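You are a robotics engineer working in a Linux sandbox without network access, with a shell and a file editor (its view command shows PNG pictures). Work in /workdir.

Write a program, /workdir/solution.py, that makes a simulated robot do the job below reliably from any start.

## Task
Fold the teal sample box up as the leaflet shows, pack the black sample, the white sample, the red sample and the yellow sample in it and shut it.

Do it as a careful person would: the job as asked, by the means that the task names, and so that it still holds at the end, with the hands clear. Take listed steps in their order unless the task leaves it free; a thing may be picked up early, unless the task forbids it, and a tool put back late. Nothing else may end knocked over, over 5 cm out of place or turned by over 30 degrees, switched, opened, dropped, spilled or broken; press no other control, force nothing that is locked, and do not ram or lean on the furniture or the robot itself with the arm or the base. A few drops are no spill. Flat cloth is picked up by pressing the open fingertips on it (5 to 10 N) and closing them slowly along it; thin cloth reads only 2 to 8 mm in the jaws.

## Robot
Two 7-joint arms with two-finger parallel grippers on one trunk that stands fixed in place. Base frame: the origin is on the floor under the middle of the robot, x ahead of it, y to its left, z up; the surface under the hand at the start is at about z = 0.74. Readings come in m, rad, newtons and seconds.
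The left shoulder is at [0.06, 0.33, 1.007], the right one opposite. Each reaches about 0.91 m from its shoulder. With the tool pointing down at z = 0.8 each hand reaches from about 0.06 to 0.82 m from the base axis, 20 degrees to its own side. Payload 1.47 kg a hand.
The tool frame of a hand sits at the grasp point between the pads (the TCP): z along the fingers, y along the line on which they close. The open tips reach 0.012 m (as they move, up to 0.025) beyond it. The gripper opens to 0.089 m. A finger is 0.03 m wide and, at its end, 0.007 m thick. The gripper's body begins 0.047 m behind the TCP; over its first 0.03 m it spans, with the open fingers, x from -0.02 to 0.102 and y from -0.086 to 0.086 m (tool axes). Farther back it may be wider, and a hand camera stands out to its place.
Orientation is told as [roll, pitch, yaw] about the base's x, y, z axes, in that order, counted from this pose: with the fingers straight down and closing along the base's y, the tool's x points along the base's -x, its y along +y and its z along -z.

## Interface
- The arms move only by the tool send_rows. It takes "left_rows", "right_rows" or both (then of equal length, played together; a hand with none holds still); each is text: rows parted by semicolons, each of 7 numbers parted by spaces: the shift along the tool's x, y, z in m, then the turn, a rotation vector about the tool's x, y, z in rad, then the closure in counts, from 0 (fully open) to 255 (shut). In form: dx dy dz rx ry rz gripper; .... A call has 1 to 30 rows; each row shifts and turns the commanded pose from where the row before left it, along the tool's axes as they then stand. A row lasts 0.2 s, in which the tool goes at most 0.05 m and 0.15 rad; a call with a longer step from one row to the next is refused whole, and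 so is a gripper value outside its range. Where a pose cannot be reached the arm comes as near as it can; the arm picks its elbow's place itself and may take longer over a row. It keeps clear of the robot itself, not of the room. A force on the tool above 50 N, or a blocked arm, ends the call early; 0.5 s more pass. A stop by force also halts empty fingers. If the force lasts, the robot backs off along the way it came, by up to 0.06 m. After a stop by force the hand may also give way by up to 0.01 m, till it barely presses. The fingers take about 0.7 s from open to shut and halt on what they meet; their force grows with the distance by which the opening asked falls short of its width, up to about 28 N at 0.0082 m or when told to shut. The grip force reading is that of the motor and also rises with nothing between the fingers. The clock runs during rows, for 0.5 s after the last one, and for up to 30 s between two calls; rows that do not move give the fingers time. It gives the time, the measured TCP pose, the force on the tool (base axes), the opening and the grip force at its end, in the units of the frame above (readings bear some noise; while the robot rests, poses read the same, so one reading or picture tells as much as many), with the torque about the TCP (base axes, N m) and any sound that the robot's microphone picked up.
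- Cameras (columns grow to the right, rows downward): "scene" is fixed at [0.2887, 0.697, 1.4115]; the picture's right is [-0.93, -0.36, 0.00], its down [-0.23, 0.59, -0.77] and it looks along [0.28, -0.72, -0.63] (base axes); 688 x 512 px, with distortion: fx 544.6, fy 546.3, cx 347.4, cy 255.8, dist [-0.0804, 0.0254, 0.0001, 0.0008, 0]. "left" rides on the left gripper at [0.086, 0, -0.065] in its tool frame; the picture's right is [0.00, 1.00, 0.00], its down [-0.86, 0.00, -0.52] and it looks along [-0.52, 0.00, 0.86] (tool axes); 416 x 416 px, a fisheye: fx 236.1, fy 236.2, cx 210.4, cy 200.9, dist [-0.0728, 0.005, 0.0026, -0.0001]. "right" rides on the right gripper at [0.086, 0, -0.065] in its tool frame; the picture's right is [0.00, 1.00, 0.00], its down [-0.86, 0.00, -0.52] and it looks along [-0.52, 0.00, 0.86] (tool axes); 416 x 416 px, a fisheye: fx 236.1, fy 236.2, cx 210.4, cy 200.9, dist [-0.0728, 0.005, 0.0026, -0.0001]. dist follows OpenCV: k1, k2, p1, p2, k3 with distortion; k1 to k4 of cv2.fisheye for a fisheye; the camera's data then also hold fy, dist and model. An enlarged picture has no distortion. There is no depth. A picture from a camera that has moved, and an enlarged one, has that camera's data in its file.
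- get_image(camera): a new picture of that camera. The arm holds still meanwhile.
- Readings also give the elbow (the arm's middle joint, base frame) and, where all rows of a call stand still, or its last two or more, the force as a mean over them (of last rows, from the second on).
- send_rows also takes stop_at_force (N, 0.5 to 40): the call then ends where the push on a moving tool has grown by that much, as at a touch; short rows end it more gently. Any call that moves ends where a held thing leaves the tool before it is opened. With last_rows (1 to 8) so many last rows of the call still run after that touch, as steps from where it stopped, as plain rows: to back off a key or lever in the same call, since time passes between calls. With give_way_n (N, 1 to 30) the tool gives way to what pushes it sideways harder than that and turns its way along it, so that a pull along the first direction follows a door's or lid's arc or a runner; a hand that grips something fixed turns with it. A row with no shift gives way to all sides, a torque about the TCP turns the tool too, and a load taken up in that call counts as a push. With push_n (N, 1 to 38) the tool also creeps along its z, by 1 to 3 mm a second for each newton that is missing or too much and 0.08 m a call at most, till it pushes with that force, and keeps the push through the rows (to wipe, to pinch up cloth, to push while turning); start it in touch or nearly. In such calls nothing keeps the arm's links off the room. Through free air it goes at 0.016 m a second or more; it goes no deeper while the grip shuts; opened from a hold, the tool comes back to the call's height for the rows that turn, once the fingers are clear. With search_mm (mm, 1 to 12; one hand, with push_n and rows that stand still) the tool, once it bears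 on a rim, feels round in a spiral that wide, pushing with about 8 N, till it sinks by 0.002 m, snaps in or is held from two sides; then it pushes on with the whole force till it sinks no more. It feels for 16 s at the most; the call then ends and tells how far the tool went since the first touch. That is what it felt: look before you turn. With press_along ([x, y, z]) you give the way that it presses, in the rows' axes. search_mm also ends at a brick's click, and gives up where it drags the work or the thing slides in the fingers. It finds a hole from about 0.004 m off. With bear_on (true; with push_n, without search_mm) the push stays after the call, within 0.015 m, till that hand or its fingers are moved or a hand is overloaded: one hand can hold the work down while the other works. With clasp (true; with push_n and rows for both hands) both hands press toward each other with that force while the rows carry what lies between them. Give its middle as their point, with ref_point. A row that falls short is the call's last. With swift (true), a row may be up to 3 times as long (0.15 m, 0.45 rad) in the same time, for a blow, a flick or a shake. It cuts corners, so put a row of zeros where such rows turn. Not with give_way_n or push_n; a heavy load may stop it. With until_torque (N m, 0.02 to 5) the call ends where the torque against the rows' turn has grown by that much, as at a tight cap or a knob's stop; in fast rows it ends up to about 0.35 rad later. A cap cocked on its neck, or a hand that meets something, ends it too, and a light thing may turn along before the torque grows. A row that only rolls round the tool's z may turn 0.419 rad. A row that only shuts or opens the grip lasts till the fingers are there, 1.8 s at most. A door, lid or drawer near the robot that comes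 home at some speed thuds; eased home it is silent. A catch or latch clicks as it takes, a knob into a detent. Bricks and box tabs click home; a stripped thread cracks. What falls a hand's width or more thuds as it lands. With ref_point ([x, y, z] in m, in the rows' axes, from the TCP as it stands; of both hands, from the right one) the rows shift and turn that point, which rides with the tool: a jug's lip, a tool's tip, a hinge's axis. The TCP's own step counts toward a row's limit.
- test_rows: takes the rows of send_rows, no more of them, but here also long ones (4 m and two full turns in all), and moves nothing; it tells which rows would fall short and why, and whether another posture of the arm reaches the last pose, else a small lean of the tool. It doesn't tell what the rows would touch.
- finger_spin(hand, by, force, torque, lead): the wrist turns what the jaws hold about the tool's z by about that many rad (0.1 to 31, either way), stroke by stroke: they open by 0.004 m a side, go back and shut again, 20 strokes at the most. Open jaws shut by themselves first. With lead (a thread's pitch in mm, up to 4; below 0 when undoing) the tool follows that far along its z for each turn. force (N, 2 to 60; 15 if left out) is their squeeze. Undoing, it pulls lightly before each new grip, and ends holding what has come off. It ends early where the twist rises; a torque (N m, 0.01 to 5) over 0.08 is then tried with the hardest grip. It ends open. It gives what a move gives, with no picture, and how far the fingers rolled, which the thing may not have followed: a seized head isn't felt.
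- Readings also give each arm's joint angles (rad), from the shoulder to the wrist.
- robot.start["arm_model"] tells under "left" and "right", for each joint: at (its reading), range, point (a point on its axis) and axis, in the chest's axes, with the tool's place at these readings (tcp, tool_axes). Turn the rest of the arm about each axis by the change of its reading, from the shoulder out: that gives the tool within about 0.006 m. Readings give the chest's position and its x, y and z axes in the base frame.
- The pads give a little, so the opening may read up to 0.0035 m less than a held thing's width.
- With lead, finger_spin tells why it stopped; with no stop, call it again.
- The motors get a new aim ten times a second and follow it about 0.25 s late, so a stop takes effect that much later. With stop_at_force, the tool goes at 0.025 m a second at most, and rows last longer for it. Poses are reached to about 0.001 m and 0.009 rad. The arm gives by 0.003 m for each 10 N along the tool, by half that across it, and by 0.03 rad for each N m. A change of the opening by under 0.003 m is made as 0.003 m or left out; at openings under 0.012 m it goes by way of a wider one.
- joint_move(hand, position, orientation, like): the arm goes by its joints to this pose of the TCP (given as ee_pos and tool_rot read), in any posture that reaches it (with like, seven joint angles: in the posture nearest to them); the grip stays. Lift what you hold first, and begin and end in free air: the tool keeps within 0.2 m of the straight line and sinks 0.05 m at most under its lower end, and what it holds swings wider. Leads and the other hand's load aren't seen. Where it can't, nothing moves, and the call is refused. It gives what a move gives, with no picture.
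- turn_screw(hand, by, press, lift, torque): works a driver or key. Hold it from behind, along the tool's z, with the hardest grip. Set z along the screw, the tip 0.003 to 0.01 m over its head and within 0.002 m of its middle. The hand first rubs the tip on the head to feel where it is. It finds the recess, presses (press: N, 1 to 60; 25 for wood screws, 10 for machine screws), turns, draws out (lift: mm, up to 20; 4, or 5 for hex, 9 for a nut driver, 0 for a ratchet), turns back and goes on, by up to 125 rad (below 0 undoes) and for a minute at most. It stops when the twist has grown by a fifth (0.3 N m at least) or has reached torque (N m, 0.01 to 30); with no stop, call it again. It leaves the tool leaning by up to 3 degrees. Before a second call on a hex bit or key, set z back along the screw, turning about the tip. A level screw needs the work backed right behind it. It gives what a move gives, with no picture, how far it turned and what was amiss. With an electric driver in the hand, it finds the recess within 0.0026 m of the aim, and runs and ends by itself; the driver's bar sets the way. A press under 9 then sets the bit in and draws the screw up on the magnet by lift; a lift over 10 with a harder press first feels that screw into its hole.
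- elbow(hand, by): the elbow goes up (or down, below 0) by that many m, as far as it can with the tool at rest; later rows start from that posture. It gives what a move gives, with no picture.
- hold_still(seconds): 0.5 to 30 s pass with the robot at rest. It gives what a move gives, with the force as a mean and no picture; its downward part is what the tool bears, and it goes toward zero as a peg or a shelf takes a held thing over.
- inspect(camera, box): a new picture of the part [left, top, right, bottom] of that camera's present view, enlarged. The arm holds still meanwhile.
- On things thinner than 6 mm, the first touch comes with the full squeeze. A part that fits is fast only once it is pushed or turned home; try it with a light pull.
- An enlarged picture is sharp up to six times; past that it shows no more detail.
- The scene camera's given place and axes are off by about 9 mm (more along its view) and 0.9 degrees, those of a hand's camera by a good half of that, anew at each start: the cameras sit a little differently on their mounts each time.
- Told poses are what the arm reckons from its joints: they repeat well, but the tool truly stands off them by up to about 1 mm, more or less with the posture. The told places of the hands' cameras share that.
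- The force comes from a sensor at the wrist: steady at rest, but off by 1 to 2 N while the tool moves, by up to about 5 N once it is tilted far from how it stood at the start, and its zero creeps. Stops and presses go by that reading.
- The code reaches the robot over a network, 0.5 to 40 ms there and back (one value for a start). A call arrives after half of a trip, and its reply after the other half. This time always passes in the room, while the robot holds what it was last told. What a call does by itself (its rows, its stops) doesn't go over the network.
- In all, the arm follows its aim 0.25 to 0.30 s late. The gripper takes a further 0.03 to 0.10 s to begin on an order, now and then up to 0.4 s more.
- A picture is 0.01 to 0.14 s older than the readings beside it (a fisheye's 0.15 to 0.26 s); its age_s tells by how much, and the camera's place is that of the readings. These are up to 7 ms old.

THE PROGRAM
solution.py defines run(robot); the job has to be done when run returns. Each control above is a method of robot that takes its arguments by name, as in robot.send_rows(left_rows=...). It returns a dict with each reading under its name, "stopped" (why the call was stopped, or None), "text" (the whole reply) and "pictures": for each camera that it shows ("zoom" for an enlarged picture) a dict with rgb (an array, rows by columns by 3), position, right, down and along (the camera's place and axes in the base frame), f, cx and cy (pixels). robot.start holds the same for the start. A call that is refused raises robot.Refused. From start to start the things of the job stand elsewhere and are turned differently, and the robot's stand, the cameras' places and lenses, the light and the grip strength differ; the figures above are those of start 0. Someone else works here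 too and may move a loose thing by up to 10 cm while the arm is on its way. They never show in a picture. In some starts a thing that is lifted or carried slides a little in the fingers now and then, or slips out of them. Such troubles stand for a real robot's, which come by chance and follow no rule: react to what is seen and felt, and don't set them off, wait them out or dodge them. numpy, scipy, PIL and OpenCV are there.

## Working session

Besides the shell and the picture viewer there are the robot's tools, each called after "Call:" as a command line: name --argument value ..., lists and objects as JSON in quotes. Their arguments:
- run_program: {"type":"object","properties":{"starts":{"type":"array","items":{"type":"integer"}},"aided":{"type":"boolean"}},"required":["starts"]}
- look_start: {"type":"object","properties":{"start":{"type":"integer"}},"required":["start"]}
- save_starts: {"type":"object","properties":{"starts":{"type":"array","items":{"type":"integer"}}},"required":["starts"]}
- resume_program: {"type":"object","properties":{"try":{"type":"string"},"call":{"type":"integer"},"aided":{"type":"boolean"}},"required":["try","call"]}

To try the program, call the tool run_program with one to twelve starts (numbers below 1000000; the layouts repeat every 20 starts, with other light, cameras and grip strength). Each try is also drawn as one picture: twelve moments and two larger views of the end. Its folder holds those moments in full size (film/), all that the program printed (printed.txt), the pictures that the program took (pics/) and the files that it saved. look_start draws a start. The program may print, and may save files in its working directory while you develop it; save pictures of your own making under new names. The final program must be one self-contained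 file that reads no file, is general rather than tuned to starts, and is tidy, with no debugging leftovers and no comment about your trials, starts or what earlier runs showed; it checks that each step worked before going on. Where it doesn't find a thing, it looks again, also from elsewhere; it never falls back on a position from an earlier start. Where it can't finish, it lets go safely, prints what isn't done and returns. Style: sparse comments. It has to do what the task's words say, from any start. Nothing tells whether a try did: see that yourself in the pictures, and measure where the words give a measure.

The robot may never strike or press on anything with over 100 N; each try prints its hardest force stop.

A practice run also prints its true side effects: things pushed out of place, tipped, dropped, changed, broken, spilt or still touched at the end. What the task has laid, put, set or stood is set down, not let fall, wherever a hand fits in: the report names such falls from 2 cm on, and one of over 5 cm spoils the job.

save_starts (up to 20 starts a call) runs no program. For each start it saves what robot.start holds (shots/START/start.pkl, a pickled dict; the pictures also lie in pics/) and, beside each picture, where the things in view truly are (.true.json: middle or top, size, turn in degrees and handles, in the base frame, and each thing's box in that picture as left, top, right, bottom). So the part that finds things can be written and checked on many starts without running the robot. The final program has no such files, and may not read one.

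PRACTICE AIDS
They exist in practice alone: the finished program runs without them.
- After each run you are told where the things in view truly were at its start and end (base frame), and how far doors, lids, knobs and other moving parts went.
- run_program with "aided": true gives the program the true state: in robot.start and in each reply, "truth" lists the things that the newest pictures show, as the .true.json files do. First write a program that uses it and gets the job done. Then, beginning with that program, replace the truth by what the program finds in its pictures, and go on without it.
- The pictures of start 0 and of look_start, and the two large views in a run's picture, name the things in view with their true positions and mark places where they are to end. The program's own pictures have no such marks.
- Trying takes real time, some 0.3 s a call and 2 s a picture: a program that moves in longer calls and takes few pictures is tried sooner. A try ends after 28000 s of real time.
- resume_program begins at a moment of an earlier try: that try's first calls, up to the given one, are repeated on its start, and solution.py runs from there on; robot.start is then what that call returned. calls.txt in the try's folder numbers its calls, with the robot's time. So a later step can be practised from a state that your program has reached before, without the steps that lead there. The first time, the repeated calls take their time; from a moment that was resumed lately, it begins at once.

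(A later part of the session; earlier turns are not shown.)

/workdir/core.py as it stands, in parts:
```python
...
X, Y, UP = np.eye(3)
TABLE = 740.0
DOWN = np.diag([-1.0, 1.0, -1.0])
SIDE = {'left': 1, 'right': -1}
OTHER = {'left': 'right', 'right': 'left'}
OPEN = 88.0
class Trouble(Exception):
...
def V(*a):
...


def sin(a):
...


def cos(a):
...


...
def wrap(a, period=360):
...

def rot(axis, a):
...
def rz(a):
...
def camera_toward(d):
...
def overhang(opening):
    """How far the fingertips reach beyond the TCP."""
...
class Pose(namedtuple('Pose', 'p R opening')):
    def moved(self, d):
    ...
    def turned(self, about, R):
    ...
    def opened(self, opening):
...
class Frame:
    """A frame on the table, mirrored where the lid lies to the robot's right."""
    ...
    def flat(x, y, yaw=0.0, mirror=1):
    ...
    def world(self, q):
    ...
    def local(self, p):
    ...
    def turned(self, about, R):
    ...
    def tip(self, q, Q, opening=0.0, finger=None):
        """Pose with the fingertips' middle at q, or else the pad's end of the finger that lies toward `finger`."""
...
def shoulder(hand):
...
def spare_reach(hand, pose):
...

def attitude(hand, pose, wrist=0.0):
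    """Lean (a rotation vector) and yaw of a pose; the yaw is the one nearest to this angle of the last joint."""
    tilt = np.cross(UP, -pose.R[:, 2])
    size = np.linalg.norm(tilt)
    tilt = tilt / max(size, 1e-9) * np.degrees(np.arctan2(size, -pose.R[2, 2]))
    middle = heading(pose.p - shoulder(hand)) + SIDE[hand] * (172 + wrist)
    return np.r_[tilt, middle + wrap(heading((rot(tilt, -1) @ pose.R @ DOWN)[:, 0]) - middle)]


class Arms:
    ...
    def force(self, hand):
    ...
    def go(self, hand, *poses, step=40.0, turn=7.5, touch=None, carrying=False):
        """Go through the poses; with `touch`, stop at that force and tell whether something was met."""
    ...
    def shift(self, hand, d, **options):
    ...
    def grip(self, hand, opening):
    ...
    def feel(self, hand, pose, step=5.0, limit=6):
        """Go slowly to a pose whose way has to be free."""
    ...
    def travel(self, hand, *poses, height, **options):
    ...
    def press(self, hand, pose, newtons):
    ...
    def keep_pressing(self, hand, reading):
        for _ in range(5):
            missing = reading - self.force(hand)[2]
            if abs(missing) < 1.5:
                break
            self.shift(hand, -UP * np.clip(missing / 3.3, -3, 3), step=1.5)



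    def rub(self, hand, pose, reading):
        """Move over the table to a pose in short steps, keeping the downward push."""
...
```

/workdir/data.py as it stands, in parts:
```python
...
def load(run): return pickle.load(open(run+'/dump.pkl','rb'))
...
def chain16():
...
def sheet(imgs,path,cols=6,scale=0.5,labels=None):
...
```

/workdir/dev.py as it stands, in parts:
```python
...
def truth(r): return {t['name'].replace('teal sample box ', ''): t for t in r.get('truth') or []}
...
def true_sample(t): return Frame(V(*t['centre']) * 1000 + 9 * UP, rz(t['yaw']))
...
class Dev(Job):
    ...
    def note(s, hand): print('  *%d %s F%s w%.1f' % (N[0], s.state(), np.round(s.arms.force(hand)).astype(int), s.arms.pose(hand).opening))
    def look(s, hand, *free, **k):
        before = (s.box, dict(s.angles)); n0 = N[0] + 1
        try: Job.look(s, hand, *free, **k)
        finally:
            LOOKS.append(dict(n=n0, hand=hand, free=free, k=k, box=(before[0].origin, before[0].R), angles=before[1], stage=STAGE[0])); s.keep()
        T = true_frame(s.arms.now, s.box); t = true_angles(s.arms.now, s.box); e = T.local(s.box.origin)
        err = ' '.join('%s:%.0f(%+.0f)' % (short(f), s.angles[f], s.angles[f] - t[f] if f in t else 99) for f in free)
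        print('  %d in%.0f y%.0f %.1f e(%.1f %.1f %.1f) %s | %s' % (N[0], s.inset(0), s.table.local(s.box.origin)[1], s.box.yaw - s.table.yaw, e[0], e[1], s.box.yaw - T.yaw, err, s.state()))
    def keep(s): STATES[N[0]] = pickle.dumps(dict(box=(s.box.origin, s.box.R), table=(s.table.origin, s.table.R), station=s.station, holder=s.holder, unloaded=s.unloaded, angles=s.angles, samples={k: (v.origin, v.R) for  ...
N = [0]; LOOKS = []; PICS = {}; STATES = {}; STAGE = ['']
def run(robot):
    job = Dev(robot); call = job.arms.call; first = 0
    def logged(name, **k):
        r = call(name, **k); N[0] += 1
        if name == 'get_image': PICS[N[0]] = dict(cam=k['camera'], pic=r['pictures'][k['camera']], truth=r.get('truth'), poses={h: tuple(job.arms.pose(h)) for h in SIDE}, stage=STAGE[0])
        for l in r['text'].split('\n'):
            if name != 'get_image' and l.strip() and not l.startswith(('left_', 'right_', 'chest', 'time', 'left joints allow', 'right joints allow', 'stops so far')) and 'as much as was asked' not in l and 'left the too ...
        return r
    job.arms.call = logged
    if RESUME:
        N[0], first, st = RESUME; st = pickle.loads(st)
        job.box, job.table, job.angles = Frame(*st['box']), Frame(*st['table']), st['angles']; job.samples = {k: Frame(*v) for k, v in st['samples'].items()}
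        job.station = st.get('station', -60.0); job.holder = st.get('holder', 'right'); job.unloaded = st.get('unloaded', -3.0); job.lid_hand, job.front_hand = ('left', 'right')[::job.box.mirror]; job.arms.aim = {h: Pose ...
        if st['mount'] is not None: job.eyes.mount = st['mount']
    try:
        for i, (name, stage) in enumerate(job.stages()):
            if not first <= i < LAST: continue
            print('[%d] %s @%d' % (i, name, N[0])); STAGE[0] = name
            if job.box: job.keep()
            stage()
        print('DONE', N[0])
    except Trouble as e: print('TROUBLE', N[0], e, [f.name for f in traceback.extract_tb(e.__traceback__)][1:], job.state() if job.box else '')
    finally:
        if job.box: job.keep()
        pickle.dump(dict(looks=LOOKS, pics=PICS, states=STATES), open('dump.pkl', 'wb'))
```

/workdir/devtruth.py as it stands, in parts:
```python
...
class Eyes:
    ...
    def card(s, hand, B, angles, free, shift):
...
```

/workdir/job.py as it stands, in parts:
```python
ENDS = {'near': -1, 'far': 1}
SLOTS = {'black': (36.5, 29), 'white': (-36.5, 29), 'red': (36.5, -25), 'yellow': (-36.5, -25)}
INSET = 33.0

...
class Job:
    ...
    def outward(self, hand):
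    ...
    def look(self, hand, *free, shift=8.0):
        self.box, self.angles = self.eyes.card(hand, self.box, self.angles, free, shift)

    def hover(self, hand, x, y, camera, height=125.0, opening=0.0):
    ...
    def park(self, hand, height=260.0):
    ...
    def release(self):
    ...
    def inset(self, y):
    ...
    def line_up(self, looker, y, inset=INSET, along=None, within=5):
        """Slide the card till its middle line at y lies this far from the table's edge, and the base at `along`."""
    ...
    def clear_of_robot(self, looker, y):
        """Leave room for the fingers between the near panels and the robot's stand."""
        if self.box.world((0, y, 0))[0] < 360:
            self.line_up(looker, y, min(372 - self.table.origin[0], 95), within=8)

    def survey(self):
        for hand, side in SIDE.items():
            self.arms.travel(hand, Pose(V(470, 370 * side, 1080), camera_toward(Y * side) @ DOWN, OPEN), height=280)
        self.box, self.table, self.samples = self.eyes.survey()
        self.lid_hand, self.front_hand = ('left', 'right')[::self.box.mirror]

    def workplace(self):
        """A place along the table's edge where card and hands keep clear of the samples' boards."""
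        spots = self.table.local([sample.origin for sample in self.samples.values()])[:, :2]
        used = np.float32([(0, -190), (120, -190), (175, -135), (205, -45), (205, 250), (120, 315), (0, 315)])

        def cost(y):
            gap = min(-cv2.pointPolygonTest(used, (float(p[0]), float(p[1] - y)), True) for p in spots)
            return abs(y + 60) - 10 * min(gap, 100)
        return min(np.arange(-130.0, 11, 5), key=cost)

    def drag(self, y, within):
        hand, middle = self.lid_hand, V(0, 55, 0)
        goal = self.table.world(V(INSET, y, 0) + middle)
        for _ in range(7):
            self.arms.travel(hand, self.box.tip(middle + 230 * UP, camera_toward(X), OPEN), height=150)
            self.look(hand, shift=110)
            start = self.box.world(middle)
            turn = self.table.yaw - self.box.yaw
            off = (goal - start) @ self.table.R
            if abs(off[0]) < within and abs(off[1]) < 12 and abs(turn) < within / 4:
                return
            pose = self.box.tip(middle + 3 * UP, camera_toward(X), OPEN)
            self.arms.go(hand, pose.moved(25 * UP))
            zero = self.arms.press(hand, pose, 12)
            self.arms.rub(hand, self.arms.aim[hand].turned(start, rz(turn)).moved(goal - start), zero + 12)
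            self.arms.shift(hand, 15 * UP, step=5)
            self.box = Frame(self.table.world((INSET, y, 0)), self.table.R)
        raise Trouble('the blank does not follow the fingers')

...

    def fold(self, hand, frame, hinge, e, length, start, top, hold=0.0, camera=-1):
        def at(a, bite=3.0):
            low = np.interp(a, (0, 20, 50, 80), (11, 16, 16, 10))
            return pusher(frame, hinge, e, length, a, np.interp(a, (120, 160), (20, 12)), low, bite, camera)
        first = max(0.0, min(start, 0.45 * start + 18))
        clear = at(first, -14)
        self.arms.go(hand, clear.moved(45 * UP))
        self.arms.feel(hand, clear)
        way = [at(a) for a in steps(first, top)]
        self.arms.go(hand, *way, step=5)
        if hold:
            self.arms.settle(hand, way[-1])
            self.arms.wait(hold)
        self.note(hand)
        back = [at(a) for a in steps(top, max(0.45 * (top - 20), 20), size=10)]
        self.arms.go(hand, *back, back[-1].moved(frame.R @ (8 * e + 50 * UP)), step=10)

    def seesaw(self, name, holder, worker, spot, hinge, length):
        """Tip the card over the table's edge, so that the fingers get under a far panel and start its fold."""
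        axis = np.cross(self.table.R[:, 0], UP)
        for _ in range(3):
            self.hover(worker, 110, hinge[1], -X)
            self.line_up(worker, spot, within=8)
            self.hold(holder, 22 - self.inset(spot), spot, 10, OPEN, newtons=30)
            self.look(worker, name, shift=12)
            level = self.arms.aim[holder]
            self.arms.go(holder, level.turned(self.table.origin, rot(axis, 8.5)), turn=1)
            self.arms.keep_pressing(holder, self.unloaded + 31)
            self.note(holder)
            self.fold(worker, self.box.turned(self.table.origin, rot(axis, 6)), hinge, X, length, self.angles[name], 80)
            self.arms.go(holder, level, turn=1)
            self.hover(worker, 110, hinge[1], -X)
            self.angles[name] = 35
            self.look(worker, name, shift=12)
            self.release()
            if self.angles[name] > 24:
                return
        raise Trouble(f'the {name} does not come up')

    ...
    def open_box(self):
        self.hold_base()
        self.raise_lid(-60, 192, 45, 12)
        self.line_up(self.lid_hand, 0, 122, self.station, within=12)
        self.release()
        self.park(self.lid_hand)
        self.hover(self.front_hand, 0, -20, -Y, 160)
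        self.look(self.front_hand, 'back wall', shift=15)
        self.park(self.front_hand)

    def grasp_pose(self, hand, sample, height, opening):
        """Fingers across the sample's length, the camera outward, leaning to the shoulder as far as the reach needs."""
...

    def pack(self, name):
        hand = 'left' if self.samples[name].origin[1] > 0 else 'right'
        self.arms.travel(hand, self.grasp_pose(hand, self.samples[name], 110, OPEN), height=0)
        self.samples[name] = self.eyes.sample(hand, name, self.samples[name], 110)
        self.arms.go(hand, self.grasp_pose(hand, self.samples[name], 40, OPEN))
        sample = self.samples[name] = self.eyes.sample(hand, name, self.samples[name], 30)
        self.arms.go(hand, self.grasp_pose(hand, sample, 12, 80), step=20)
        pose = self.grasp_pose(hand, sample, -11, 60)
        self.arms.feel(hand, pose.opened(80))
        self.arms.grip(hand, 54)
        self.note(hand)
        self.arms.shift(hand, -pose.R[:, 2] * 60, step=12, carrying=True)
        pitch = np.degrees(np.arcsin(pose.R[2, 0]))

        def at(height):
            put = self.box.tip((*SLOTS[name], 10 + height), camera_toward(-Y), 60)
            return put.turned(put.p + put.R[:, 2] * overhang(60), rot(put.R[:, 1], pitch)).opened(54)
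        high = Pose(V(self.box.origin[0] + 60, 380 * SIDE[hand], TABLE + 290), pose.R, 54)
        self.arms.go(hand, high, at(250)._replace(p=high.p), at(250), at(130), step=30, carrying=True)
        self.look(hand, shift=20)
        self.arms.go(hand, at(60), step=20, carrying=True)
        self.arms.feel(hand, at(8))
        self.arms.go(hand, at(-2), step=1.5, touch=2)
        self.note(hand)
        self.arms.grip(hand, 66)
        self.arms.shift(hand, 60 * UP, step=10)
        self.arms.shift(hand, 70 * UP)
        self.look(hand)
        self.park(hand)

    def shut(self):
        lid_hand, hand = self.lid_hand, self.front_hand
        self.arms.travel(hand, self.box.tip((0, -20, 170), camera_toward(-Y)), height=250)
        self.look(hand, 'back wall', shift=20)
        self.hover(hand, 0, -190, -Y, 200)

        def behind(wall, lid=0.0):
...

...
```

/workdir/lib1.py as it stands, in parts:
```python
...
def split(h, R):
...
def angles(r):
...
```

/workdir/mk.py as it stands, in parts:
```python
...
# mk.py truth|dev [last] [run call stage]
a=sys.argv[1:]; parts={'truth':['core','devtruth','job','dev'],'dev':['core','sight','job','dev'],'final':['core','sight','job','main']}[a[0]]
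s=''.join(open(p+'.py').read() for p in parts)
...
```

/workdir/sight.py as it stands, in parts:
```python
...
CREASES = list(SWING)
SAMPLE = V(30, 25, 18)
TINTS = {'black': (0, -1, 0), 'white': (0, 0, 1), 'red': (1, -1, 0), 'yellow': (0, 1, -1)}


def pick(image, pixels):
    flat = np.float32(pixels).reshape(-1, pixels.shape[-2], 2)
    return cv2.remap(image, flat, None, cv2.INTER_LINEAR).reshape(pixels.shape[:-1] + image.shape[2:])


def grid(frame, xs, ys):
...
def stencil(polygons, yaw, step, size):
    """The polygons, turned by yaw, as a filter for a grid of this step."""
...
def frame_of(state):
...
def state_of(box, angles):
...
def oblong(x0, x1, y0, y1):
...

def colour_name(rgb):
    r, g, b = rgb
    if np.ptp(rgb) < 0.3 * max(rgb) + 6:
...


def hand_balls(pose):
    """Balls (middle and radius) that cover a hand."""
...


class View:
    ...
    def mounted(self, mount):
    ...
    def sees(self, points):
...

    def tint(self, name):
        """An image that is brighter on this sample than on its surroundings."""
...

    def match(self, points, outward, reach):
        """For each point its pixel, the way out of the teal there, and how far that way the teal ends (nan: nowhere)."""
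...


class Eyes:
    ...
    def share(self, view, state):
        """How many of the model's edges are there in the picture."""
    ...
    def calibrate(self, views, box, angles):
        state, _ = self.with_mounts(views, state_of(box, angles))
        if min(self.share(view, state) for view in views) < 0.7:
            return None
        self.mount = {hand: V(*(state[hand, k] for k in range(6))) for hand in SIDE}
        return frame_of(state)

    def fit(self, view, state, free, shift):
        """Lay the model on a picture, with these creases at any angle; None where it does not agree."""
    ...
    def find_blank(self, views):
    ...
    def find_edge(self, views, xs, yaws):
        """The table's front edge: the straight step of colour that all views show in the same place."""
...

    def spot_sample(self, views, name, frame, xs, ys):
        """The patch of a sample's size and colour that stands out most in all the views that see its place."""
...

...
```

View /workdir/v/a.png

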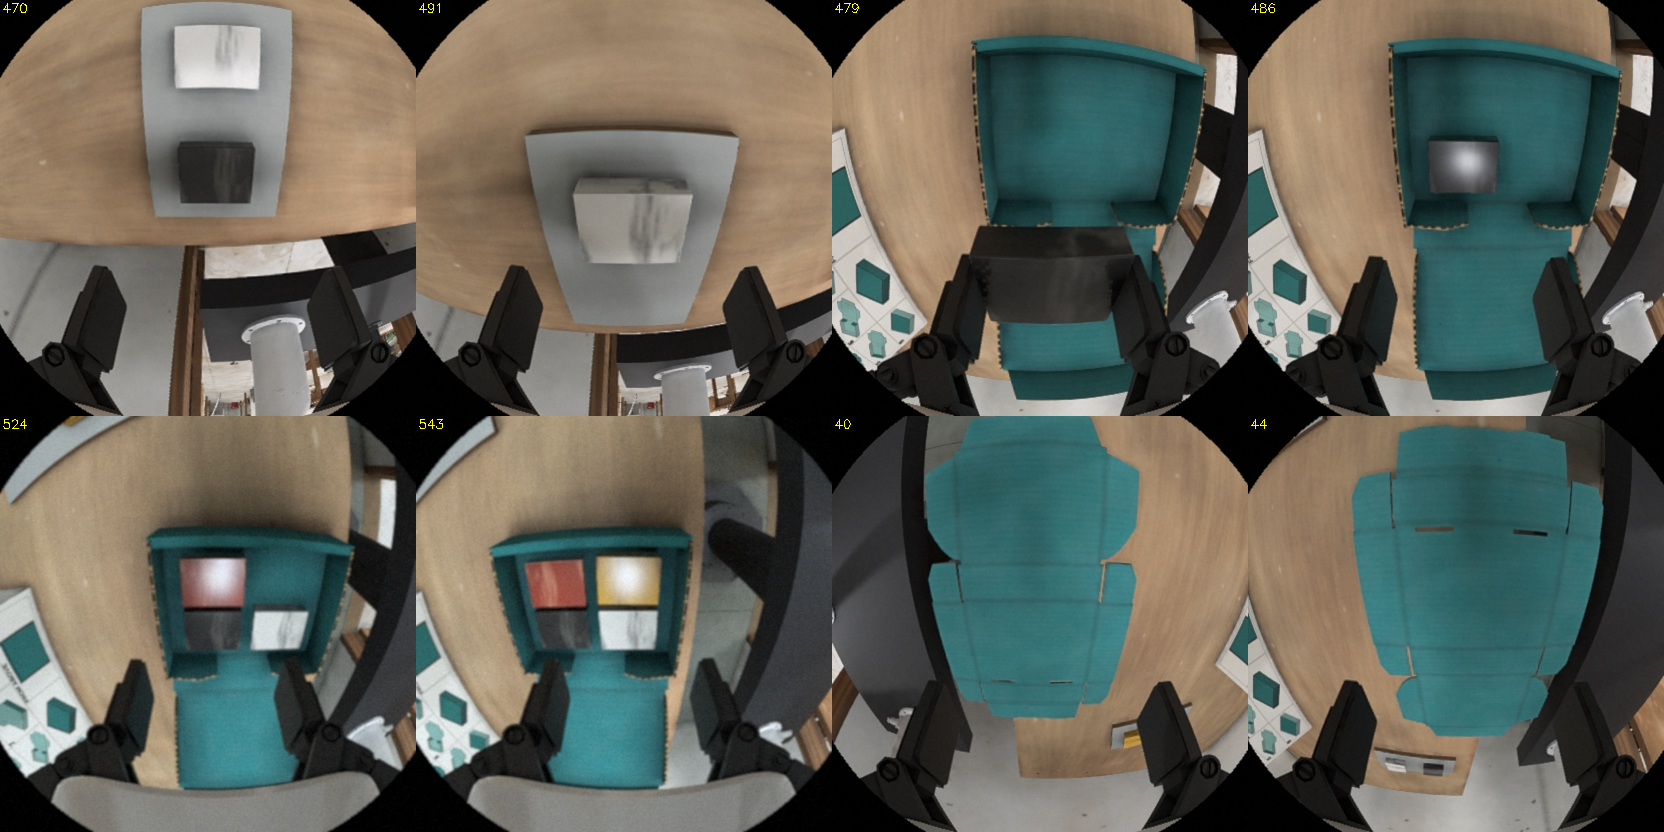

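```bash
cd /workdir && grep -h "^edge" runs/*/printed.txt | sort | uniq -c; python3 - <<'EOF'
s=open('sight.py').read()
a=s.index('    def spot_sample')
s=s[:a]+'''    def spot_sample(self, views, name, table, near, within):
        """The patch of a sample's size and colour, on the table near a point, that stands out most in all the views."""
        step, (a, b, _) = 4.0, SAMPLE
        span = np.arange(-within - 60, within + 61, step)
        points = grid(Frame(near, np.eye(3)), span[np.abs(span + near[0] - 600) < 420], span)
        parts = (oblong(6 - a, a - 6, 6 - b, b - 6), oblong(a + 7, a + 19, -b, b), oblong(-a - 19, -a - 7, -b, b),
                 oblong(-a, a, b + 7, b + 19), oblong(-a, a, -b - 19, -b - 7))
        scores, colours = [], []
        for view in views:
            pixels, score = view.pixels(points), -1.0
            tint = pick(view.tint(name), pixels)
            for yaw in range(0, 180, 15):
                masks = [stencil([part], yaw, step, 15) for part in parts]
                inside, *around = (cv2.filter2D(tint, -1, mask / mask.sum()) for mask in masks)
                uneven = cv2.filter2D(tint ** 2, -1, masks[0] / masks[0].sum()) - inside ** 2
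                score = np.maximum(score, inside - np.sqrt(np.abs(uneven)) / 2 - np.max(around, 0))
            seen = cv2.erode(np.uint8(view.sees(points)), np.ones((13, 13))) > 0
            scores.append(np.where(seen, cv2.dilate(score, np.ones((3, 3))), np.inf))
            colours.append(cv2.blur(pick(view.rgb, pixels), (7, 7)))
        score, weakest = np.nan_to_num(np.min(scores, 0), posinf=0), np.argmin(scores, 0)
        score = cv2.blur(score * np.isfinite(scores).mean(0), (3, 3))
        score *= (table.local(points)[..., 0] > 10) & (np.linalg.norm(points - near, axis=2) < within)
        for _ in range(8):
            i, j = np.unravel_index(score.argmax(), score.shape)
            if score[i, j] > 0.04 and colour_name(colours[weakest[i, j]][i, j]) == name:
                self.last = score[i, j]
                return points[i, j]
            score[np.linalg.norm(points - points[i, j], axis=2) < 35] = 0
        return None

    def sample_edges(self, view, poses):
        """The contrast along each side of samples lying flat at these poses (x, y, top, yaw)."""
        axes = [np.c_[cos(poses[:, 3] + a), sin(poses[:, 3] + a), np.zeros(len(poses))][:, None] for a in (0, 90, 180, 270)]
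        image, contrasts = np.sqrt(view.rgb), []
        for k, out in enumerate(axes):
            edge = poses[:, None, :3] + SAMPLE[k % 2] * out + np.linspace(-0.8, 0.8, 7)[:, None] * SAMPLE[1 - k % 2] * axes[k - 1]
            top, foot = (np.linalg.norm(np.median(pick(image, view.pixels(e - 1.2 * out)) - pick(image, view.pixels(e + 1.2 * out)), 1), axis=1)
                         for e in (edge, edge - SAMPLE[2] * UP))
            contrasts.append(np.where(((view.p - edge) * out)[:, 0].sum(1) > 0, (np.sqrt(top) + np.sqrt(foot)) / 2, np.sqrt(top)))
        return np.array(contrasts)

    def fit_sample(self, view, spot):
        """The frame on top of a sample that lies flat close to a spot, or None."""
        best, ray = V(*spot, 90), (view.p - spot) / (view.p - spot)[2]
        for shifts, rises, turns in (((12, 1.5), (0, 1), (90, 5)), ((3, 1), (18, 2), (4, 2)), ((1, 0.5), (2, 1), (2, 0.5))):
            x, y, z, yaw = (a.ravel() for a in np.meshgrid(*(np.arange(-r, r + d / 2, d) for r, d in (shifts, shifts, rises, turns))))
            poses = best + np.c_[np.c_[x, y, 0 * z] + z[:, None] * ray, yaw]
            contrasts = self.sample_edges(view, poses)
            k = contrasts.sum(0).argmax()
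            best = poses[k]
        self.last = contrasts[:, k]
        return Frame(best[:3], rz(best[3])) if contrasts[:, k].min() > 0.6 else None
'''
s=s.replace('''    flat = np.float32(pixels).reshape(-1, pixels.shape[-2], 2)
    return cv2.remap(image, flat, None, cv2.INTER_LINEAR).reshape(pixels.shape[:-1] + image.shape[2:])''','''    flat = np.float32(pixels).reshape(-1, 2)
    padded = np.pad(flat, ((0, -len(flat) % 512), (0, 0))).reshape(-1, 512, 2)
    values = cv2.remap(image, padded, None, cv2.INTER_LINEAR).reshape(-1, *image.shape[2:])
    return values[:len(flat)].reshape(pixels.shape[:-1] + image.shape[2:])''')
open('sight.py','w').write(s)
EOF
cat > t4.py <<'EOF'
from vt import *
d=chain16(); P=d['pics']; E.mount=pickle.load(open('v/mount16.pkl','rb')); TB=Frame.flat(300,0)
for n in sorted(P):
    p=P[n]
    if not p['stage'].startswith('packing') or p['cam']=='scene': continue
    k=p['stage'].split()[2]; T=truth(p)
    if k+' sample' not in T: continue
    tr=true_sample(T[k+' sample']); v=view(p); t=time.time()
    if tr.origin[2]>800: continue
    s=E.spot_sample([v],k,TB,V(tr.origin[0]+20,tr.origin[1]-30,770),110) if tr.origin[2]>765 else tr.origin+V(3,3,0); c=E.last
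    f=None if s is None else E.fit_sample(v,s)
    print(n,k,np.round(tr.origin),None if s is None else np.round(s-tr.origin),np.round(c,2),None if f is None else (np.round(f.origin-tr.origin,1),round(wrap(f.yaw-tr.yaw,180))),np.round(E.last,2),'%.1fs'%(time.time()-t))
vs=[view(P[n]) for n in (4,5)]
for k in TINTS:
    t=time.time(); print(k,[E.spot_sample([v],k,TB,V(600,0,770),750) for v in vs],time.time()-t)
for v in vs+[view(P[470])]: e=E.find_edge([v],np.arange(260,330,1.0),np.arange(-2,2.1,0.25)); print(np.round(v.p),e and (round(e.origin[0],1),e.yaw))
EOF
python3 t4.py
```

```text
      1 edge 294.4
      1 edge 393.79999999999995 (-0.3 -0.1 -0.6)
470 black [399. 427. 770.] [2. 0. 0.] 0.67 (array([ 0., -2., -1.]), 1) [1.61 2.55 2.46 1.04] 0.2s
472 black [399. 427. 770.] [6. 0. 0.] 0.65 (array([-1.6, -2.9, -2. ]), 0) [1.72 2.5  2.63 1.75] 0.2s
486 black [452. -31. 761.] [3. 3. 0.] [1.72 2.5  2.63 1.75] (array([-0.5,  0.4, -2. ]), 0) [1.4  1.69 1.35 1.88] 0.2s
489 white [495. 421. 770.] [-86. -24.   0.] 0.11 None [1.19 1.59 0.22 0.31] 0.2s
491 white [495. 421. 770.] [-78. -16.   0.] 0.1 None [1.12 1.57 0.92 0.22] 0.2s
505 white [380. -29. 761.] [3. 3. 0.] [1.12 1.57 0.92 0.22] (array([-1.6,  0.1,  3. ]), 0) [3.06 2.25 3.19 3.21] 0.2s
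508 red [ 667. -288.  770.] [2. 0. 0.] 0.54 (array([ 1. , -0.5,  0. ]), 1) [1.81 1.64 1.26 1.39] 0.2s
510 red [ 667. -288.  770.] [2. 0. 0.] 0.46 (array([ 1.2, -0.3,  1. ]), 1) [2.18 1.62 1.3  1.52] 0.2s
524 red [450. -87. 761.] [3. 3. 0.] [2.18 1.62 1.3  1.52] (array([-1.1, -2.3,  4. ]), -2) [1.79 2.7  1.99 2.13] 0.2s
527 yellow [ 574. -314.  770.] [6. 0. 0.] 0.72 (array([ 0.6, -0.6, -1. ]), 2) [1.62 1.51 1.67 1.37] 0.2s
529 yellow [ 574. -314.  770.] [6. 0. 0.] 0.48 (array([ 1., -1.,  0.]), 0) [1.85 1.52 1.54 1.5 ] 0.2s
543 yellow [378. -86. 761.] [3. 3. 0.] [1.85 1.52 1.54 1.5 ] (array([-0.6,  4.8,  4. ]), 0) [2.22 1.65 2.43 2.86] 0.2s
black [array([398., 426., 770.]), array([394., 402., 770.])] 0.4452791213989258
white [array([718., 202., 770.]), array([494., 426., 770.])] 0.4539761543273926
red [array([ 662., -278.,  770.]), array([ 662., -290.,  770.])] 0.45713138580322266
yellow [array([ 570., -298.,  770.]), array([ 574., -314.,  770.])] 0.4475131034851074
[ 469.  450. 1129.] (np.float64(290.1), np.float64(-1.0))
[ 470. -458. 1145.] (np.float64(292.1), np.float64(0.7500000000000001))
[482. 422. 939.] (np.float64(296.2), np.float64(-0.25))
```

```bash
cd /workdir && python3 - <<'EOF'
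from vt import *
d=chain16(); P=d['pics']; E.mount=pickle.load(open('v/mount16.pkl','rb')); TB=Frame.flat(300,0)
ims=[]
for n in (489,491,4):
    v=view(P[n]); pts=grid(Frame(V(495,421,770),np.eye(3)),np.arange(-150,150,1.),np.arange(-150,150,1.)); px=v.pixels(pts)
    im=pick(v.rgb,px)*(0.5+0.5*v.sees(pts))[...,None]; ims.append(np.uint8(im))
    print(n,np.round(pick(v.rgb,px)[150,100:201:8,2]),np.round(pick(v.rgb,px)[100:201:8,150,2]))
sheet(ims,'v/a.png',3,1)
EOF
```

```text
489 [152. 139. 130. 182. 171. 142. 127. 160. 157. 161.  95. 120. 132.] [142. 143. 137. 134. 195. 173. 155. 159. 161. 159.  92. 107. 128.]
491 [144. 134. 118. 136. 134. 110. 108. 138. 135. 124.  97. 113. 116.] [112. 112. 114. 109. 168. 143. 134. 137. 139. 138.  90.  68. 100.]
4 [136. 124. 114. 181. 179. 155. 142. 172. 174. 175.  91. 107. 121.] [122. 123. 112. 126. 183. 167. 153. 163. 175. 181. 111. 129. 126.]
```

View /workdir/v/a.png

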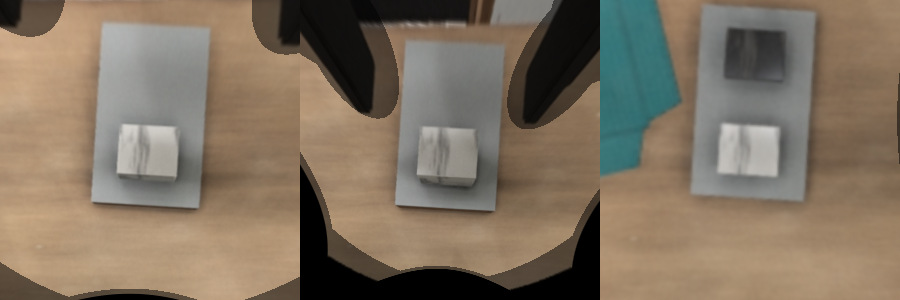

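```bash
cd /workdir && python3 - <<'EOF'
s=open('sight.py').read()
a=s.index('    def spot_sample'); b=s.index('    def sample_edges')
s=s[:a]+'''    def spot_samples(self, views, table, xs, ys):
        """For each colour, the spot on the table where a sample's four edges stand out most in all the views."""
        points, step = grid(Frame(V(0, 0, SAMPLE_TOP), np.eye(3)), xs, ys), xs[1] - xs[0]
        scores, flats = [], []
        for view in views:
            flat, score = pick(view.rgb, view.pixels(points)), 0
            for yaw in range(0, 180, 10):
                product = 1
                for k in range(4):
                    a, b = SAMPLE[k % 2], 0.85 * SAMPLE[1 - k % 2]
                    inner, outer = (stencil([oblong(a + d, a + d + 5, -b, b)], yaw + 90 * k, step, int(48 / step)) for d in (-7, 2))
                    change = cv2.filter2D(np.sqrt(flat), -1, inner / inner.sum() - outer / outer.sum())
                    product = product * np.linalg.norm(change, axis=2)
                score = np.maximum(score, product ** 0.25)
            seen = cv2.erode(np.uint8(view.sees(points)), np.ones((int(54 / step),) * 2)) > 0
            scores.append(np.where(seen, cv2.dilate(score, np.ones((5, 5))) + 0.1 * score, np.inf))
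            flats.append(flat)
        score = np.nan_to_num(np.min(scores, 0), posinf=0) * np.isfinite(scores).mean(0) * (table.local(points)[..., 0] > 10)
        spots = {}
        self.last = {}
        while score.max() > 0.6 and len(spots) < 4:
            at = np.unravel_index(score.argmax(), score.shape)
            distance = np.linalg.norm(points - points[at], axis=2)
            name = colour_name(*(np.concatenate([f[part] for f, s in zip(flats, scores) if np.isfinite(s[at])])
                                 for part in (distance < 22, (distance > 45) & (distance < 90))))
            if name:
                spots.setdefault(name, points[at])
                self.last.setdefault(name, []).append(round(float(score[at]), 2))
            score[distance < 45] = 0
        return spots

'''+s[b:]
a=s.index('def colour_name'); b=s.index('def hand_balls')
s=s[:a]+'''def colour_name(top, around):
    """The colour of a sample's top, judged by the parts with least glare."""
    dull = top[top.sum(1) <= np.median(top.sum(1))]
    r, g, b = colour = dull.mean(0)
    if np.ptp(colour) < 0.22 * max(colour) + 8:
        return 'black' if colour.sum() < 0.72 * np.median(around.sum(1)) else 'white'
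    if r > 1.35 * g and r - g > 2 * (g - b):
        return 'red'
    return 'yellow' if g > 1.6 * b and r > g else None


'''+s[b:]
a=s.index('    def tint('); b=s.index('    def match(')
s=s[:a]+s[b:]
s=s.replace("TINTS = {'black': (0, -1, 0), 'white': (0, 0, 1), 'red': (1, -1, 0), 'yellow': (0, 1, -1)}\n","SAMPLE_TOP = TABLE + 28\n")
open('sight.py','w').write(s)
EOF
cat > t4.py <<'EOF'
from vt import *
d=chain16(); P=d['pics']; E.mount=pickle.load(open('v/mount16.pkl','rb')); TB=Frame.flat(300,0)
for n in sorted(P):
    p=P[n]
    if not p['stage'].startswith('packing') or p['cam']=='scene': continue
    k=p['stage'].split()[2]; T=truth(p)
    if k+' sample' not in T: continue
    tr=true_sample(T[k+' sample']); v=view(p); t=time.time()
    if tr.origin[2]>800: continue
    sp=np.arange(-160,161,2.5); S=E.spot_samples([v],TB,tr.origin[0]+20+sp,tr.origin[1]-30+sp); c=E.last; s=S.get(k)
    f=None if s is None else E.fit_sample(v,s)
    print(n,k,None if s is None else np.round(s-tr.origin),c,None if f is None else (np.round(f.origin-tr.origin,1),round(wrap(f.yaw-tr.yaw,180))),np.round(E.last,2) if f else '','%.1fs'%(time.time()-t))
for n in (4,5):
    t=time.time(); print(E.spot_samples([view(P[n])],TB,np.arange(250,950,3.),np.arange(0,750,3.)*(1 if n==4 else -1)+0 if n==4 else np.arange(-750,0,3.)),E.last,time.time()-t)
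EOF
python3 t4.py
```

```text
470 black [ 2. -2. -2.] {'black': [5.76, 2.93, 1.64, 1.41, 1.21], 'white': [5.23, 3.08, 2.29, 2.22, 2.04, 2.02, 1.72, 1.61, 1.25, 1.2]} (array([-1.9, -2. , -4. ]), 1) [1.5  2.52 2.44 1.17] 0.4s
472 black [ 5. -2. -2.] {'white': [7.47, 2.1, 1.83, 1.68, 1.34], 'black': [5.16, 1.55, 1.25]} (array([-1.5, -3. , -2. ]), 1) [1.73 2.49 2.63 1.74] 0.4s
486 black [20. -2.  7.] {'black': [3.76, 1.24], 'white': [3.21, 2.67, 2.14]} (array([14.3, -0.8,  0. ]), 1) [1.06 1.65 0.93 1.88] 0.4s
489 white [ 0. -2. -2.] {'white': [4.89, 1.44, 1.07, 1.01, 0.87, 0.86], 'black': [1.57, 1.35]} (array([-0.5, -2. , -1. ]), 1) [2.3  2.02 1.82 1.41] 0.4s
491 white [ 0. -2. -2.] {'white': [3.61, 1.25, 1.21, 1.19, 0.97, 0.92], 'black': [3.03, 2.64, 1.59, 1.45]} (array([ 0., -2., -2.]), 1) [1.82 1.87 1.5  1.7 ] 0.4s
505 white [-2. -2.  7.] {'white': [13.14, 3.29, 2.48, 1.63], 'black': [4.41, 2.98, 1.68]} (array([-1.5, -0.7,  4. ]), 0) [3.24 3.25 3.02 2.22] 0.4s
508 red [ 2.  0. -2.] {'yellow': [4.88], 'black': [3.59, 2.0], 'red': [3.57], 'white': [1.69]} (array([ 0.9, -0.7,  0. ]), 0) [1.82 1.65 1.25 1.39] 0.4s
510 red [ 0.  0. -2.] {'yellow': [4.41, 4.36], 'red': [3.41], 'black': [1.71, 1.65], 'white': [0.97]} (array([ 1.2, -0.4,  1. ]), 1) [2.16 1.63 1.3  1.51] 0.4s
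524 red None {'white': [12.77, 8.5, 3.27, 1.82, 1.4, 0.86, 0.84], 'black': [3.63, 2.07, 1.68]} None  0.2s
527 yellow [ 0.  0. -2.] {'yellow': [4.22], 'black': [1.5], 'white': [1.46, 1.41, 1.19, 1.02, 0.77]} (array([ 0.5, -1. , -2. ]), 0) [1.63 1.5  1.67 1.36] 0.4s
529 yellow [ 0.  0. -2.] {'yellow': [3.85], 'white': [1.85, 1.76, 1.39, 1.27, 0.89, 0.88]} (array([ 0.7, -0.8, -1. ]), 0) [1.84 1.59 1.5  1.45] 0.4s
543 yellow None {'white': [11.65, 9.62, 2.43, 1.67, 1.05, 0.82, 0.82], 'red': [6.91], 'black': [3.63]} None  0.2s
{'white': array([496., 420., 768.]), 'black': array([400., 426., 768.])} {'white': [5.07, 2.83, 2.67, 2.54, 2.36, 2.3, 2.0, 1.99, 1.84, 1.66, 1.65, 1.63, 1.62, 1.54, 1.51, 1.44, 1.42, 1.4, 1.39, 1.38, 1.33, 1.32, 1.21, 1.2, 1.2, 1.18, 1.13, 1.13, 1.1, 1.05, 0.96, 0.95, 0.91, 0.87], 'black': [3.98, 2.22, 2.07, 1.88, 1.73, 1.08]} 0.9616909027099609
{'yellow': array([ 574., -312.,  768.]), 'red': array([ 667., -288.,  768.]), 'white': array([ 622., -300.,  768.]), 'black': array([847., -45., 768.])} {'yellow': [4.01], 'red': [3.2], 'white': [2.29, 1.58], 'black': [1.47]} 0.8603341579437256
```

```bash
cd /workdir && python3 - <<'EOF'
s=open('sight.py').read()
s=s.replace('''        spots = {}
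        self.last = {}
        while score.max() > 0.6 and len(spots) < 4:''','''        spots = {}
        while score.max() > 1.2 and len(spots) < 4:''')
s=s.replace('''            if name:
                spots.setdefault(name, points[at])
                self.last.setdefault(name, []).append(round(float(score[at]), 2))
            score[distance < 45] = 0
''','''            spots.setdefault(name, (score[at], points[at]))
            spots.pop(None, None)
            score[distance < 51] = 0
''')
s=s.replace('''    if np.ptp(colour) < 0.22 * max(colour) + 8:
        return 'black' if colour.sum() < 0.72 * np.median(around.sum(1)) else 'white'
''','''    if np.ptp(colour) < 0.22 * max(colour) + 8:
        shade = np.median(around.sum(1))
        return 'black' if colour.sum() < 0.72 * shade else 'white' if np.percentile(top.sum(1), 75) > shade else None
''')
s+='''
    def sample(self, view, name, table, near):
        span = np.arange(-170, 171, 2.5)
        spot = self.spot_samples([view], table, near[0] + span, near[1] + span).get(name)
        return self.fit_sample(view, spot[1]) if spot else None
'''
open('sight.py','w').write(s)

s=open('job.py').read()
s=s.replace("ENDS = {'near': -1, 'far': 1}\n","\n\n")
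s=s.replace("INSET = 33.0","INSET = 28.0").replace("22 - self.inset(spot)","17 - self.inset(spot)").replace("min(372 - self.table.origin[0], 95)","min(372 - self.table.origin[0], 90)").replace("0, 122, self.station","0, 118, self.station")
s=s.replace("SLOTS = {'black': (36.5, 29), 'white': (-36.5, 29),","SLOTS = {'black': (36.5, 33), 'white': (-36.5, 33),")
s=s.replace('''        self.box, self.angles = self.eyes.card(hand, self.box, self.angles, free, shift)
''','''        """Find the card anew, with these creases at any angle; failing that, more widely and from higher up."""
        start, state = self.arms.aim[hand], None
        for away in (0, 70, 130):
            if away:
                self.arms.go(hand, within_reach(hand, start.moved(away * UP)))
            view = self.eyes.view(hand)
            loose = [name for name in CREASES if name in free or away and self.angles[name] > 15]
            for reach in sorted({shift, 110}):
                state = state or self.eyes.fit(view, state_of(self.box, self.angles), loose, reach)
            if state:
                self.box, self.angles = frame_of(state), {name: state[name] for name in CREASES}
                return away and self.arms.go(hand, start)
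        raise Trouble('the box is not to be seen')
''')
a=s.index('    def survey(self)'); b=s.index('    def workplace')
s=s[:a]+'''    def overview(self, y):
        """Two pictures of each half of the table."""
        views = {hand: [] for hand in SIDE}
        for x in (470, 630):
            for hand, side in SIDE.items():
                self.arms.travel(hand, Pose(V(x, y * side, TABLE + 340), camera_toward(Y * side) @ DOWN, OPEN), height=280)
            for hand in SIDE:
                views[hand].append(self.eyes.view(hand))
        return views

    def spot_samples(self, views):
        spots = [spot for hand, side in SIDE.items() for spot in
                 self.eyes.spot_samples(views[hand], self.table, np.arange(220, 980, 3.0), np.arange(-450, 450, 3.0) + 320 * side).items()]
        return {name: Frame(point, np.eye(3)) for name, (_, point) in sorted(spots, key=lambda spot: spot[1][0])}

    def survey(self):
        for y in (400, 280, 500):
            views = self.overview(y)
            both = views['left'] + views['right']
            self.box = self.box or self.eyes.find_blank(both)
            if self.box:
                self.table = self.table or self.eyes.find_edge(both, np.arange(200, self.box.origin[0], 2.5), np.arange(-10, 10.1, 1))
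            if self.table:
                self.samples = {**self.spot_samples(views), **self.samples}
            if len(self.samples) == len(SLOTS):
                self.table = Frame.flat(*self.table.origin[:2], self.table.yaw, self.box.mirror)
                self.lid_hand, self.front_hand = ('left', 'right')[::self.box.mirror]
                return both
        raise Trouble('the blank, the table edge or a sample is not to be found')

'''+s[b:]
a=s.index('    def drag(self'); b=s.index('    def fold(self')
s=s[:a]+'''    def drag(self, within):
        """Bring the flat blank to the workplace under two fingertips."""
        middle = V(0, 55, 0)
        goal = self.table.world(V(INSET, self.station, 0) + middle)
        hand = 'left' if self.box.world(middle)[1] > 0 else 'right'
        self.park(OTHER[hand])
        for _ in range(8):
            self.arms.travel(hand, within_reach(hand, self.box.tip(middle + 230 * UP, camera_toward(X), OPEN)), height=150)
            self.look(hand, shift=40)
            start = self.box.world(middle)
            turn = self.table.yaw - self.box.yaw
            off = (goal - start) @ self.table.R
            if abs(off[0]) < within and abs(off[1]) < 12 and abs(turn) < within / 4:
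                return hand
            pose = self.box.tip(middle + 3 * UP, camera_toward(X), OPEN)
            self.arms.go(hand, pose.moved(25 * UP))
            zero = self.arms.press(hand, pose, 12)
            self.arms.rub(hand, self.arms.aim[hand].turned(start, rz(turn)).moved(goal - start), zero + 12)
            self.arms.shift(hand, 15 * UP, step=5)
            self.box = Frame(self.table.world((INSET, self.station, 0)), self.table.R)
        raise Trouble('the blank does not follow the fingers')

    def calibrate(self, first):
        """Learn from the flat blank how the cameras sit on the hands."""
        views = []
        for hand in (first, OTHER[first]):
            for x, y, height, camera in ((20, 130, 200, Y), (0, 50, 260, X), (20, -30, 170, -Y))[::int(self.outward(hand)[1])]:
                self.arms.travel(hand, self.box.tip((x, y, height), camera_toward(camera), OPEN), height=150)
                views.append(self.eyes.view(hand))
            self.park(hand)
        self.box = self.eyes.calibrate(views, self.box, self.angles)
        return views

    def set_up(self):
        views = self.survey()
        self.station = self.workplace()
        views += self.calibrate(self.drag(16))
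        for view in views:
            view.mounted(self.eyes.mount[view.hand])
        edge = self.eyes.find_edge(views, self.table.origin[0] + np.arange(-30, 30), self.table.yaw + np.arange(-2, 2.1, 0.25))
        self.table = Frame.flat(*edge.origin[:2], edge.yaw, self.box.mirror)
        hand = self.drag(4)
        if hand != self.lid_hand:
            self.park(hand)

'''+s[b:]
a=s.index('    def pack(self'); b=s.index('    def shut(self')
s=s[:a]+'''    def reach_for(self, name):
        """Come close over a sample, following it if it has been moved."""
        height = 110
        for attempt in range(8):
            old = self.samples[name]
            hand = 'left' if old.origin[1] > 0 else 'right'
            self.arms.go(hand, self.grasp_pose(hand, old, height, OPEN))
            found = self.eyes.sample(self.eyes.view(hand), name, self.table, old.origin)
            self.samples[name] = found or old
            if found and height < 100 and np.linalg.norm(found.origin - old.origin) < 15:
                return hand
            height = 40 if found and height > 40 else 110 if height < 100 else 170
            if not found and attempt % 3 == 2:
                self.park(hand)
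                self.samples[name] = self.spot_samples(self.overview(400 - 24 * (attempt - 2))).get(name, old)
                height = 110
        raise Trouble(f'the {name} sample is not to be found')

    def pack(self, name):
        hand = self.reach_for(name)
        sample = self.samples[name]
        self.arms.go(hand, self.grasp_pose(hand, sample, 12, 80), step=20)
        pose = self.grasp_pose(hand, sample, -11, 60)
        self.arms.feel(hand, pose.opened(80))
        self.arms.grip(hand, 54)
        self.note(hand)
        self.arms.shift(hand, -pose.R[:, 2] * 60, step=12, carrying=True)
        pitch = np.degrees(np.arcsin(pose.R[2, 0]))

        def at(height):
            put = self.box.tip((*SLOTS[name], 10 + height), camera_toward(-Y), 60)
            return put.turned(put.p + put.R[:, 2] * overhang(60), rot(put.R[:, 1], pitch)).opened(54)
        high = Pose(V(self.box.origin[0] + 60, 380 * SIDE[hand], TABLE + 290), pose.R, 54)
        self.arms.go(hand, high, at(250)._replace(p=high.p), at(250), at(130), step=30, carrying=True)
        self.look(hand, shift=20)
        self.arms.go(hand, at(60), step=20, carrying=True)
        self.arms.feel(hand, at(8))
        self.arms.go(hand, at(-2), step=1.5, touch=2)
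        self.note(hand)
        self.arms.grip(hand, 66)
        self.arms.shift(hand, 60 * UP, step=10)
        self.arms.shift(hand, 70 * UP)
        self.look(hand)
        self.park(hand)

'''+s[b:]
open('job.py','w').write(s)

s=open('sight.py').read()
s=s.replace('''        if min(self.share(view, state) for view in views) < 0.7:
            return None
''','''        if min(self.share(view, state) for view in views) < 0.7:
            raise Trouble('the pictures of the blank do not agree')
''')
open('sight.py','w').write(s)

s=open('core.py').read()
s=s.replace('''def attitude(''','''def within_reach(hand, pose):
    """The pose, drawn toward the shoulder as far as the arm's length asks."""
    back = (shoulder(hand) - pose.p) * (1, 1, 0)
    return pose.moved(back / np.linalg.norm(back) * 1.4 * max(0, 15 - spare_reach(hand, pose)))


def attitude(''').replace("step=1.5)\n\n\n\n","step=1.5)\n\n")
open('core.py','w').write(s)

s=open('mk.py').read()
s=s.replace("'dev':['core','sight'","'dev':['core','card','sight'").replace("'final':['core','sight'","'final':['core','card','sight'")
open('mk.py','w').write(s)

s=open('dev.py').read()
s=s.replace('''        print('  %d in%.0f y%.0f %.1f e(%.1f %.1f %.1f) %s | %s' % (N[0], s.inset(0), s.table.local(s.box.origin)[1], s.box.yaw - s.table.yaw, e[0], e[1], s.box.yaw - T.yaw, err, s.state()))
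''','''        print('  %d%s in%.0f y%.0f %.1f e(%.1f %.1f %.1f) s%.2f %s | %s' % (N[0], '' if N[0] == n0 else ' AGAIN', s.inset(0), s.table.local(s.box.origin)[1], s.box.yaw - s.table.yaw, e[0], e[1], s.box.yaw - T.yaw, s.eyes.last[0], err, s.state()))
    def set_up(s):
        Job.set_up(s); print('  edge %.1f %.2f station %d' % (s.table.origin[0], s.table.yaw, s.station), {h[0]: np.round(m, 1).tolist() for h, m in s.eyes.mount.items()})
    def survey(s):
        v = Job.survey(s); T = {}
        for p in PICS.values(): T.update(truth(p))
        print('  edge %.1f %.2f' % (s.table.origin[0], s.table.yaw), {k[0]: int(np.linalg.norm(f.origin - true_sample(T[k + ' sample']).origin)) for k, f in s.samples.items() if k + ' sample' in T}); return v
    def reach_for(s, name):
        old = s.samples[name]; n0 = N[0]; h = Job.reach_for(s, name); t = truth(s.arms.now).get(name + ' sample'); f = s.samples[name]
        if t: print('  %d (%d calls) moved %.0f e' % (N[0], N[0] - n0, np.linalg.norm(old.origin - f.origin)), np.round(f.origin - true_sample(t).origin, 1), round(wrap(f.yaw - t['yaw'], 180)), np.round(s.eyes.last, 1))
        return h
''')
s=s.replace("stage=STAGE[0])\n        for l","aim={h: tuple(job.arms.aim[h]) for h in SIDE}, stage=STAGE[0])\n        if r.get('truth'): TRUTHS[N[0]] = (r['truth'], {h: tuple(job.arms.pose(h)) for h in SIDE}, {h: job.arms.force(h) for h in SIDE})\n        for l")
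s=s.replace("STATES = {};","STATES = {}; TRUTHS = {};").replace("states=STATES)","states=STATES, truths=TRUTHS)")
s=s.replace("def keep(s): STATES","def keep(s):\n        if s.table: STATES")
open('dev.py','w').write(s)
EOF
cat > x3.py <<'EOF'
def _inward(s):
    s.hover(s.front_hand, 0, -60, -Y, 160); s.line_up(s.front_hand, 0, 118, s.station, within=12); s.release(); s.park(s.lid_hand); s.park(s.front_hand)
def _pack(s, name):
    try: s.pack(name)
    except Slipped as e:
        print('SLIP', N[0], truth(s.arms.now).get(name + ' sample'), s.arms.now['text'][:0])
        for h in SIDE: s.eyes.view(h); s.park(h)
        print(truth(s.arms.now).get(name + ' sample'))
    t = truth(PICS[max(PICS)]).get(name + ' sample')
    if t: print('  lies', np.round(s.box.local(V(*t['centre']) * 1000)), round(wrap(t['yaw'] - s.box.yaw, 180)), t['tilt'])
Dev.stages = lambda s: [('set', s.set_up), ('in', lambda: _inward(s))] + [(f'packing the {n} sample', lambda n=n: _pack(s, n)) for n in SLOTS]
EOF
EXP=x3.py python3 mk.py dev
```

```text
(no output)
```

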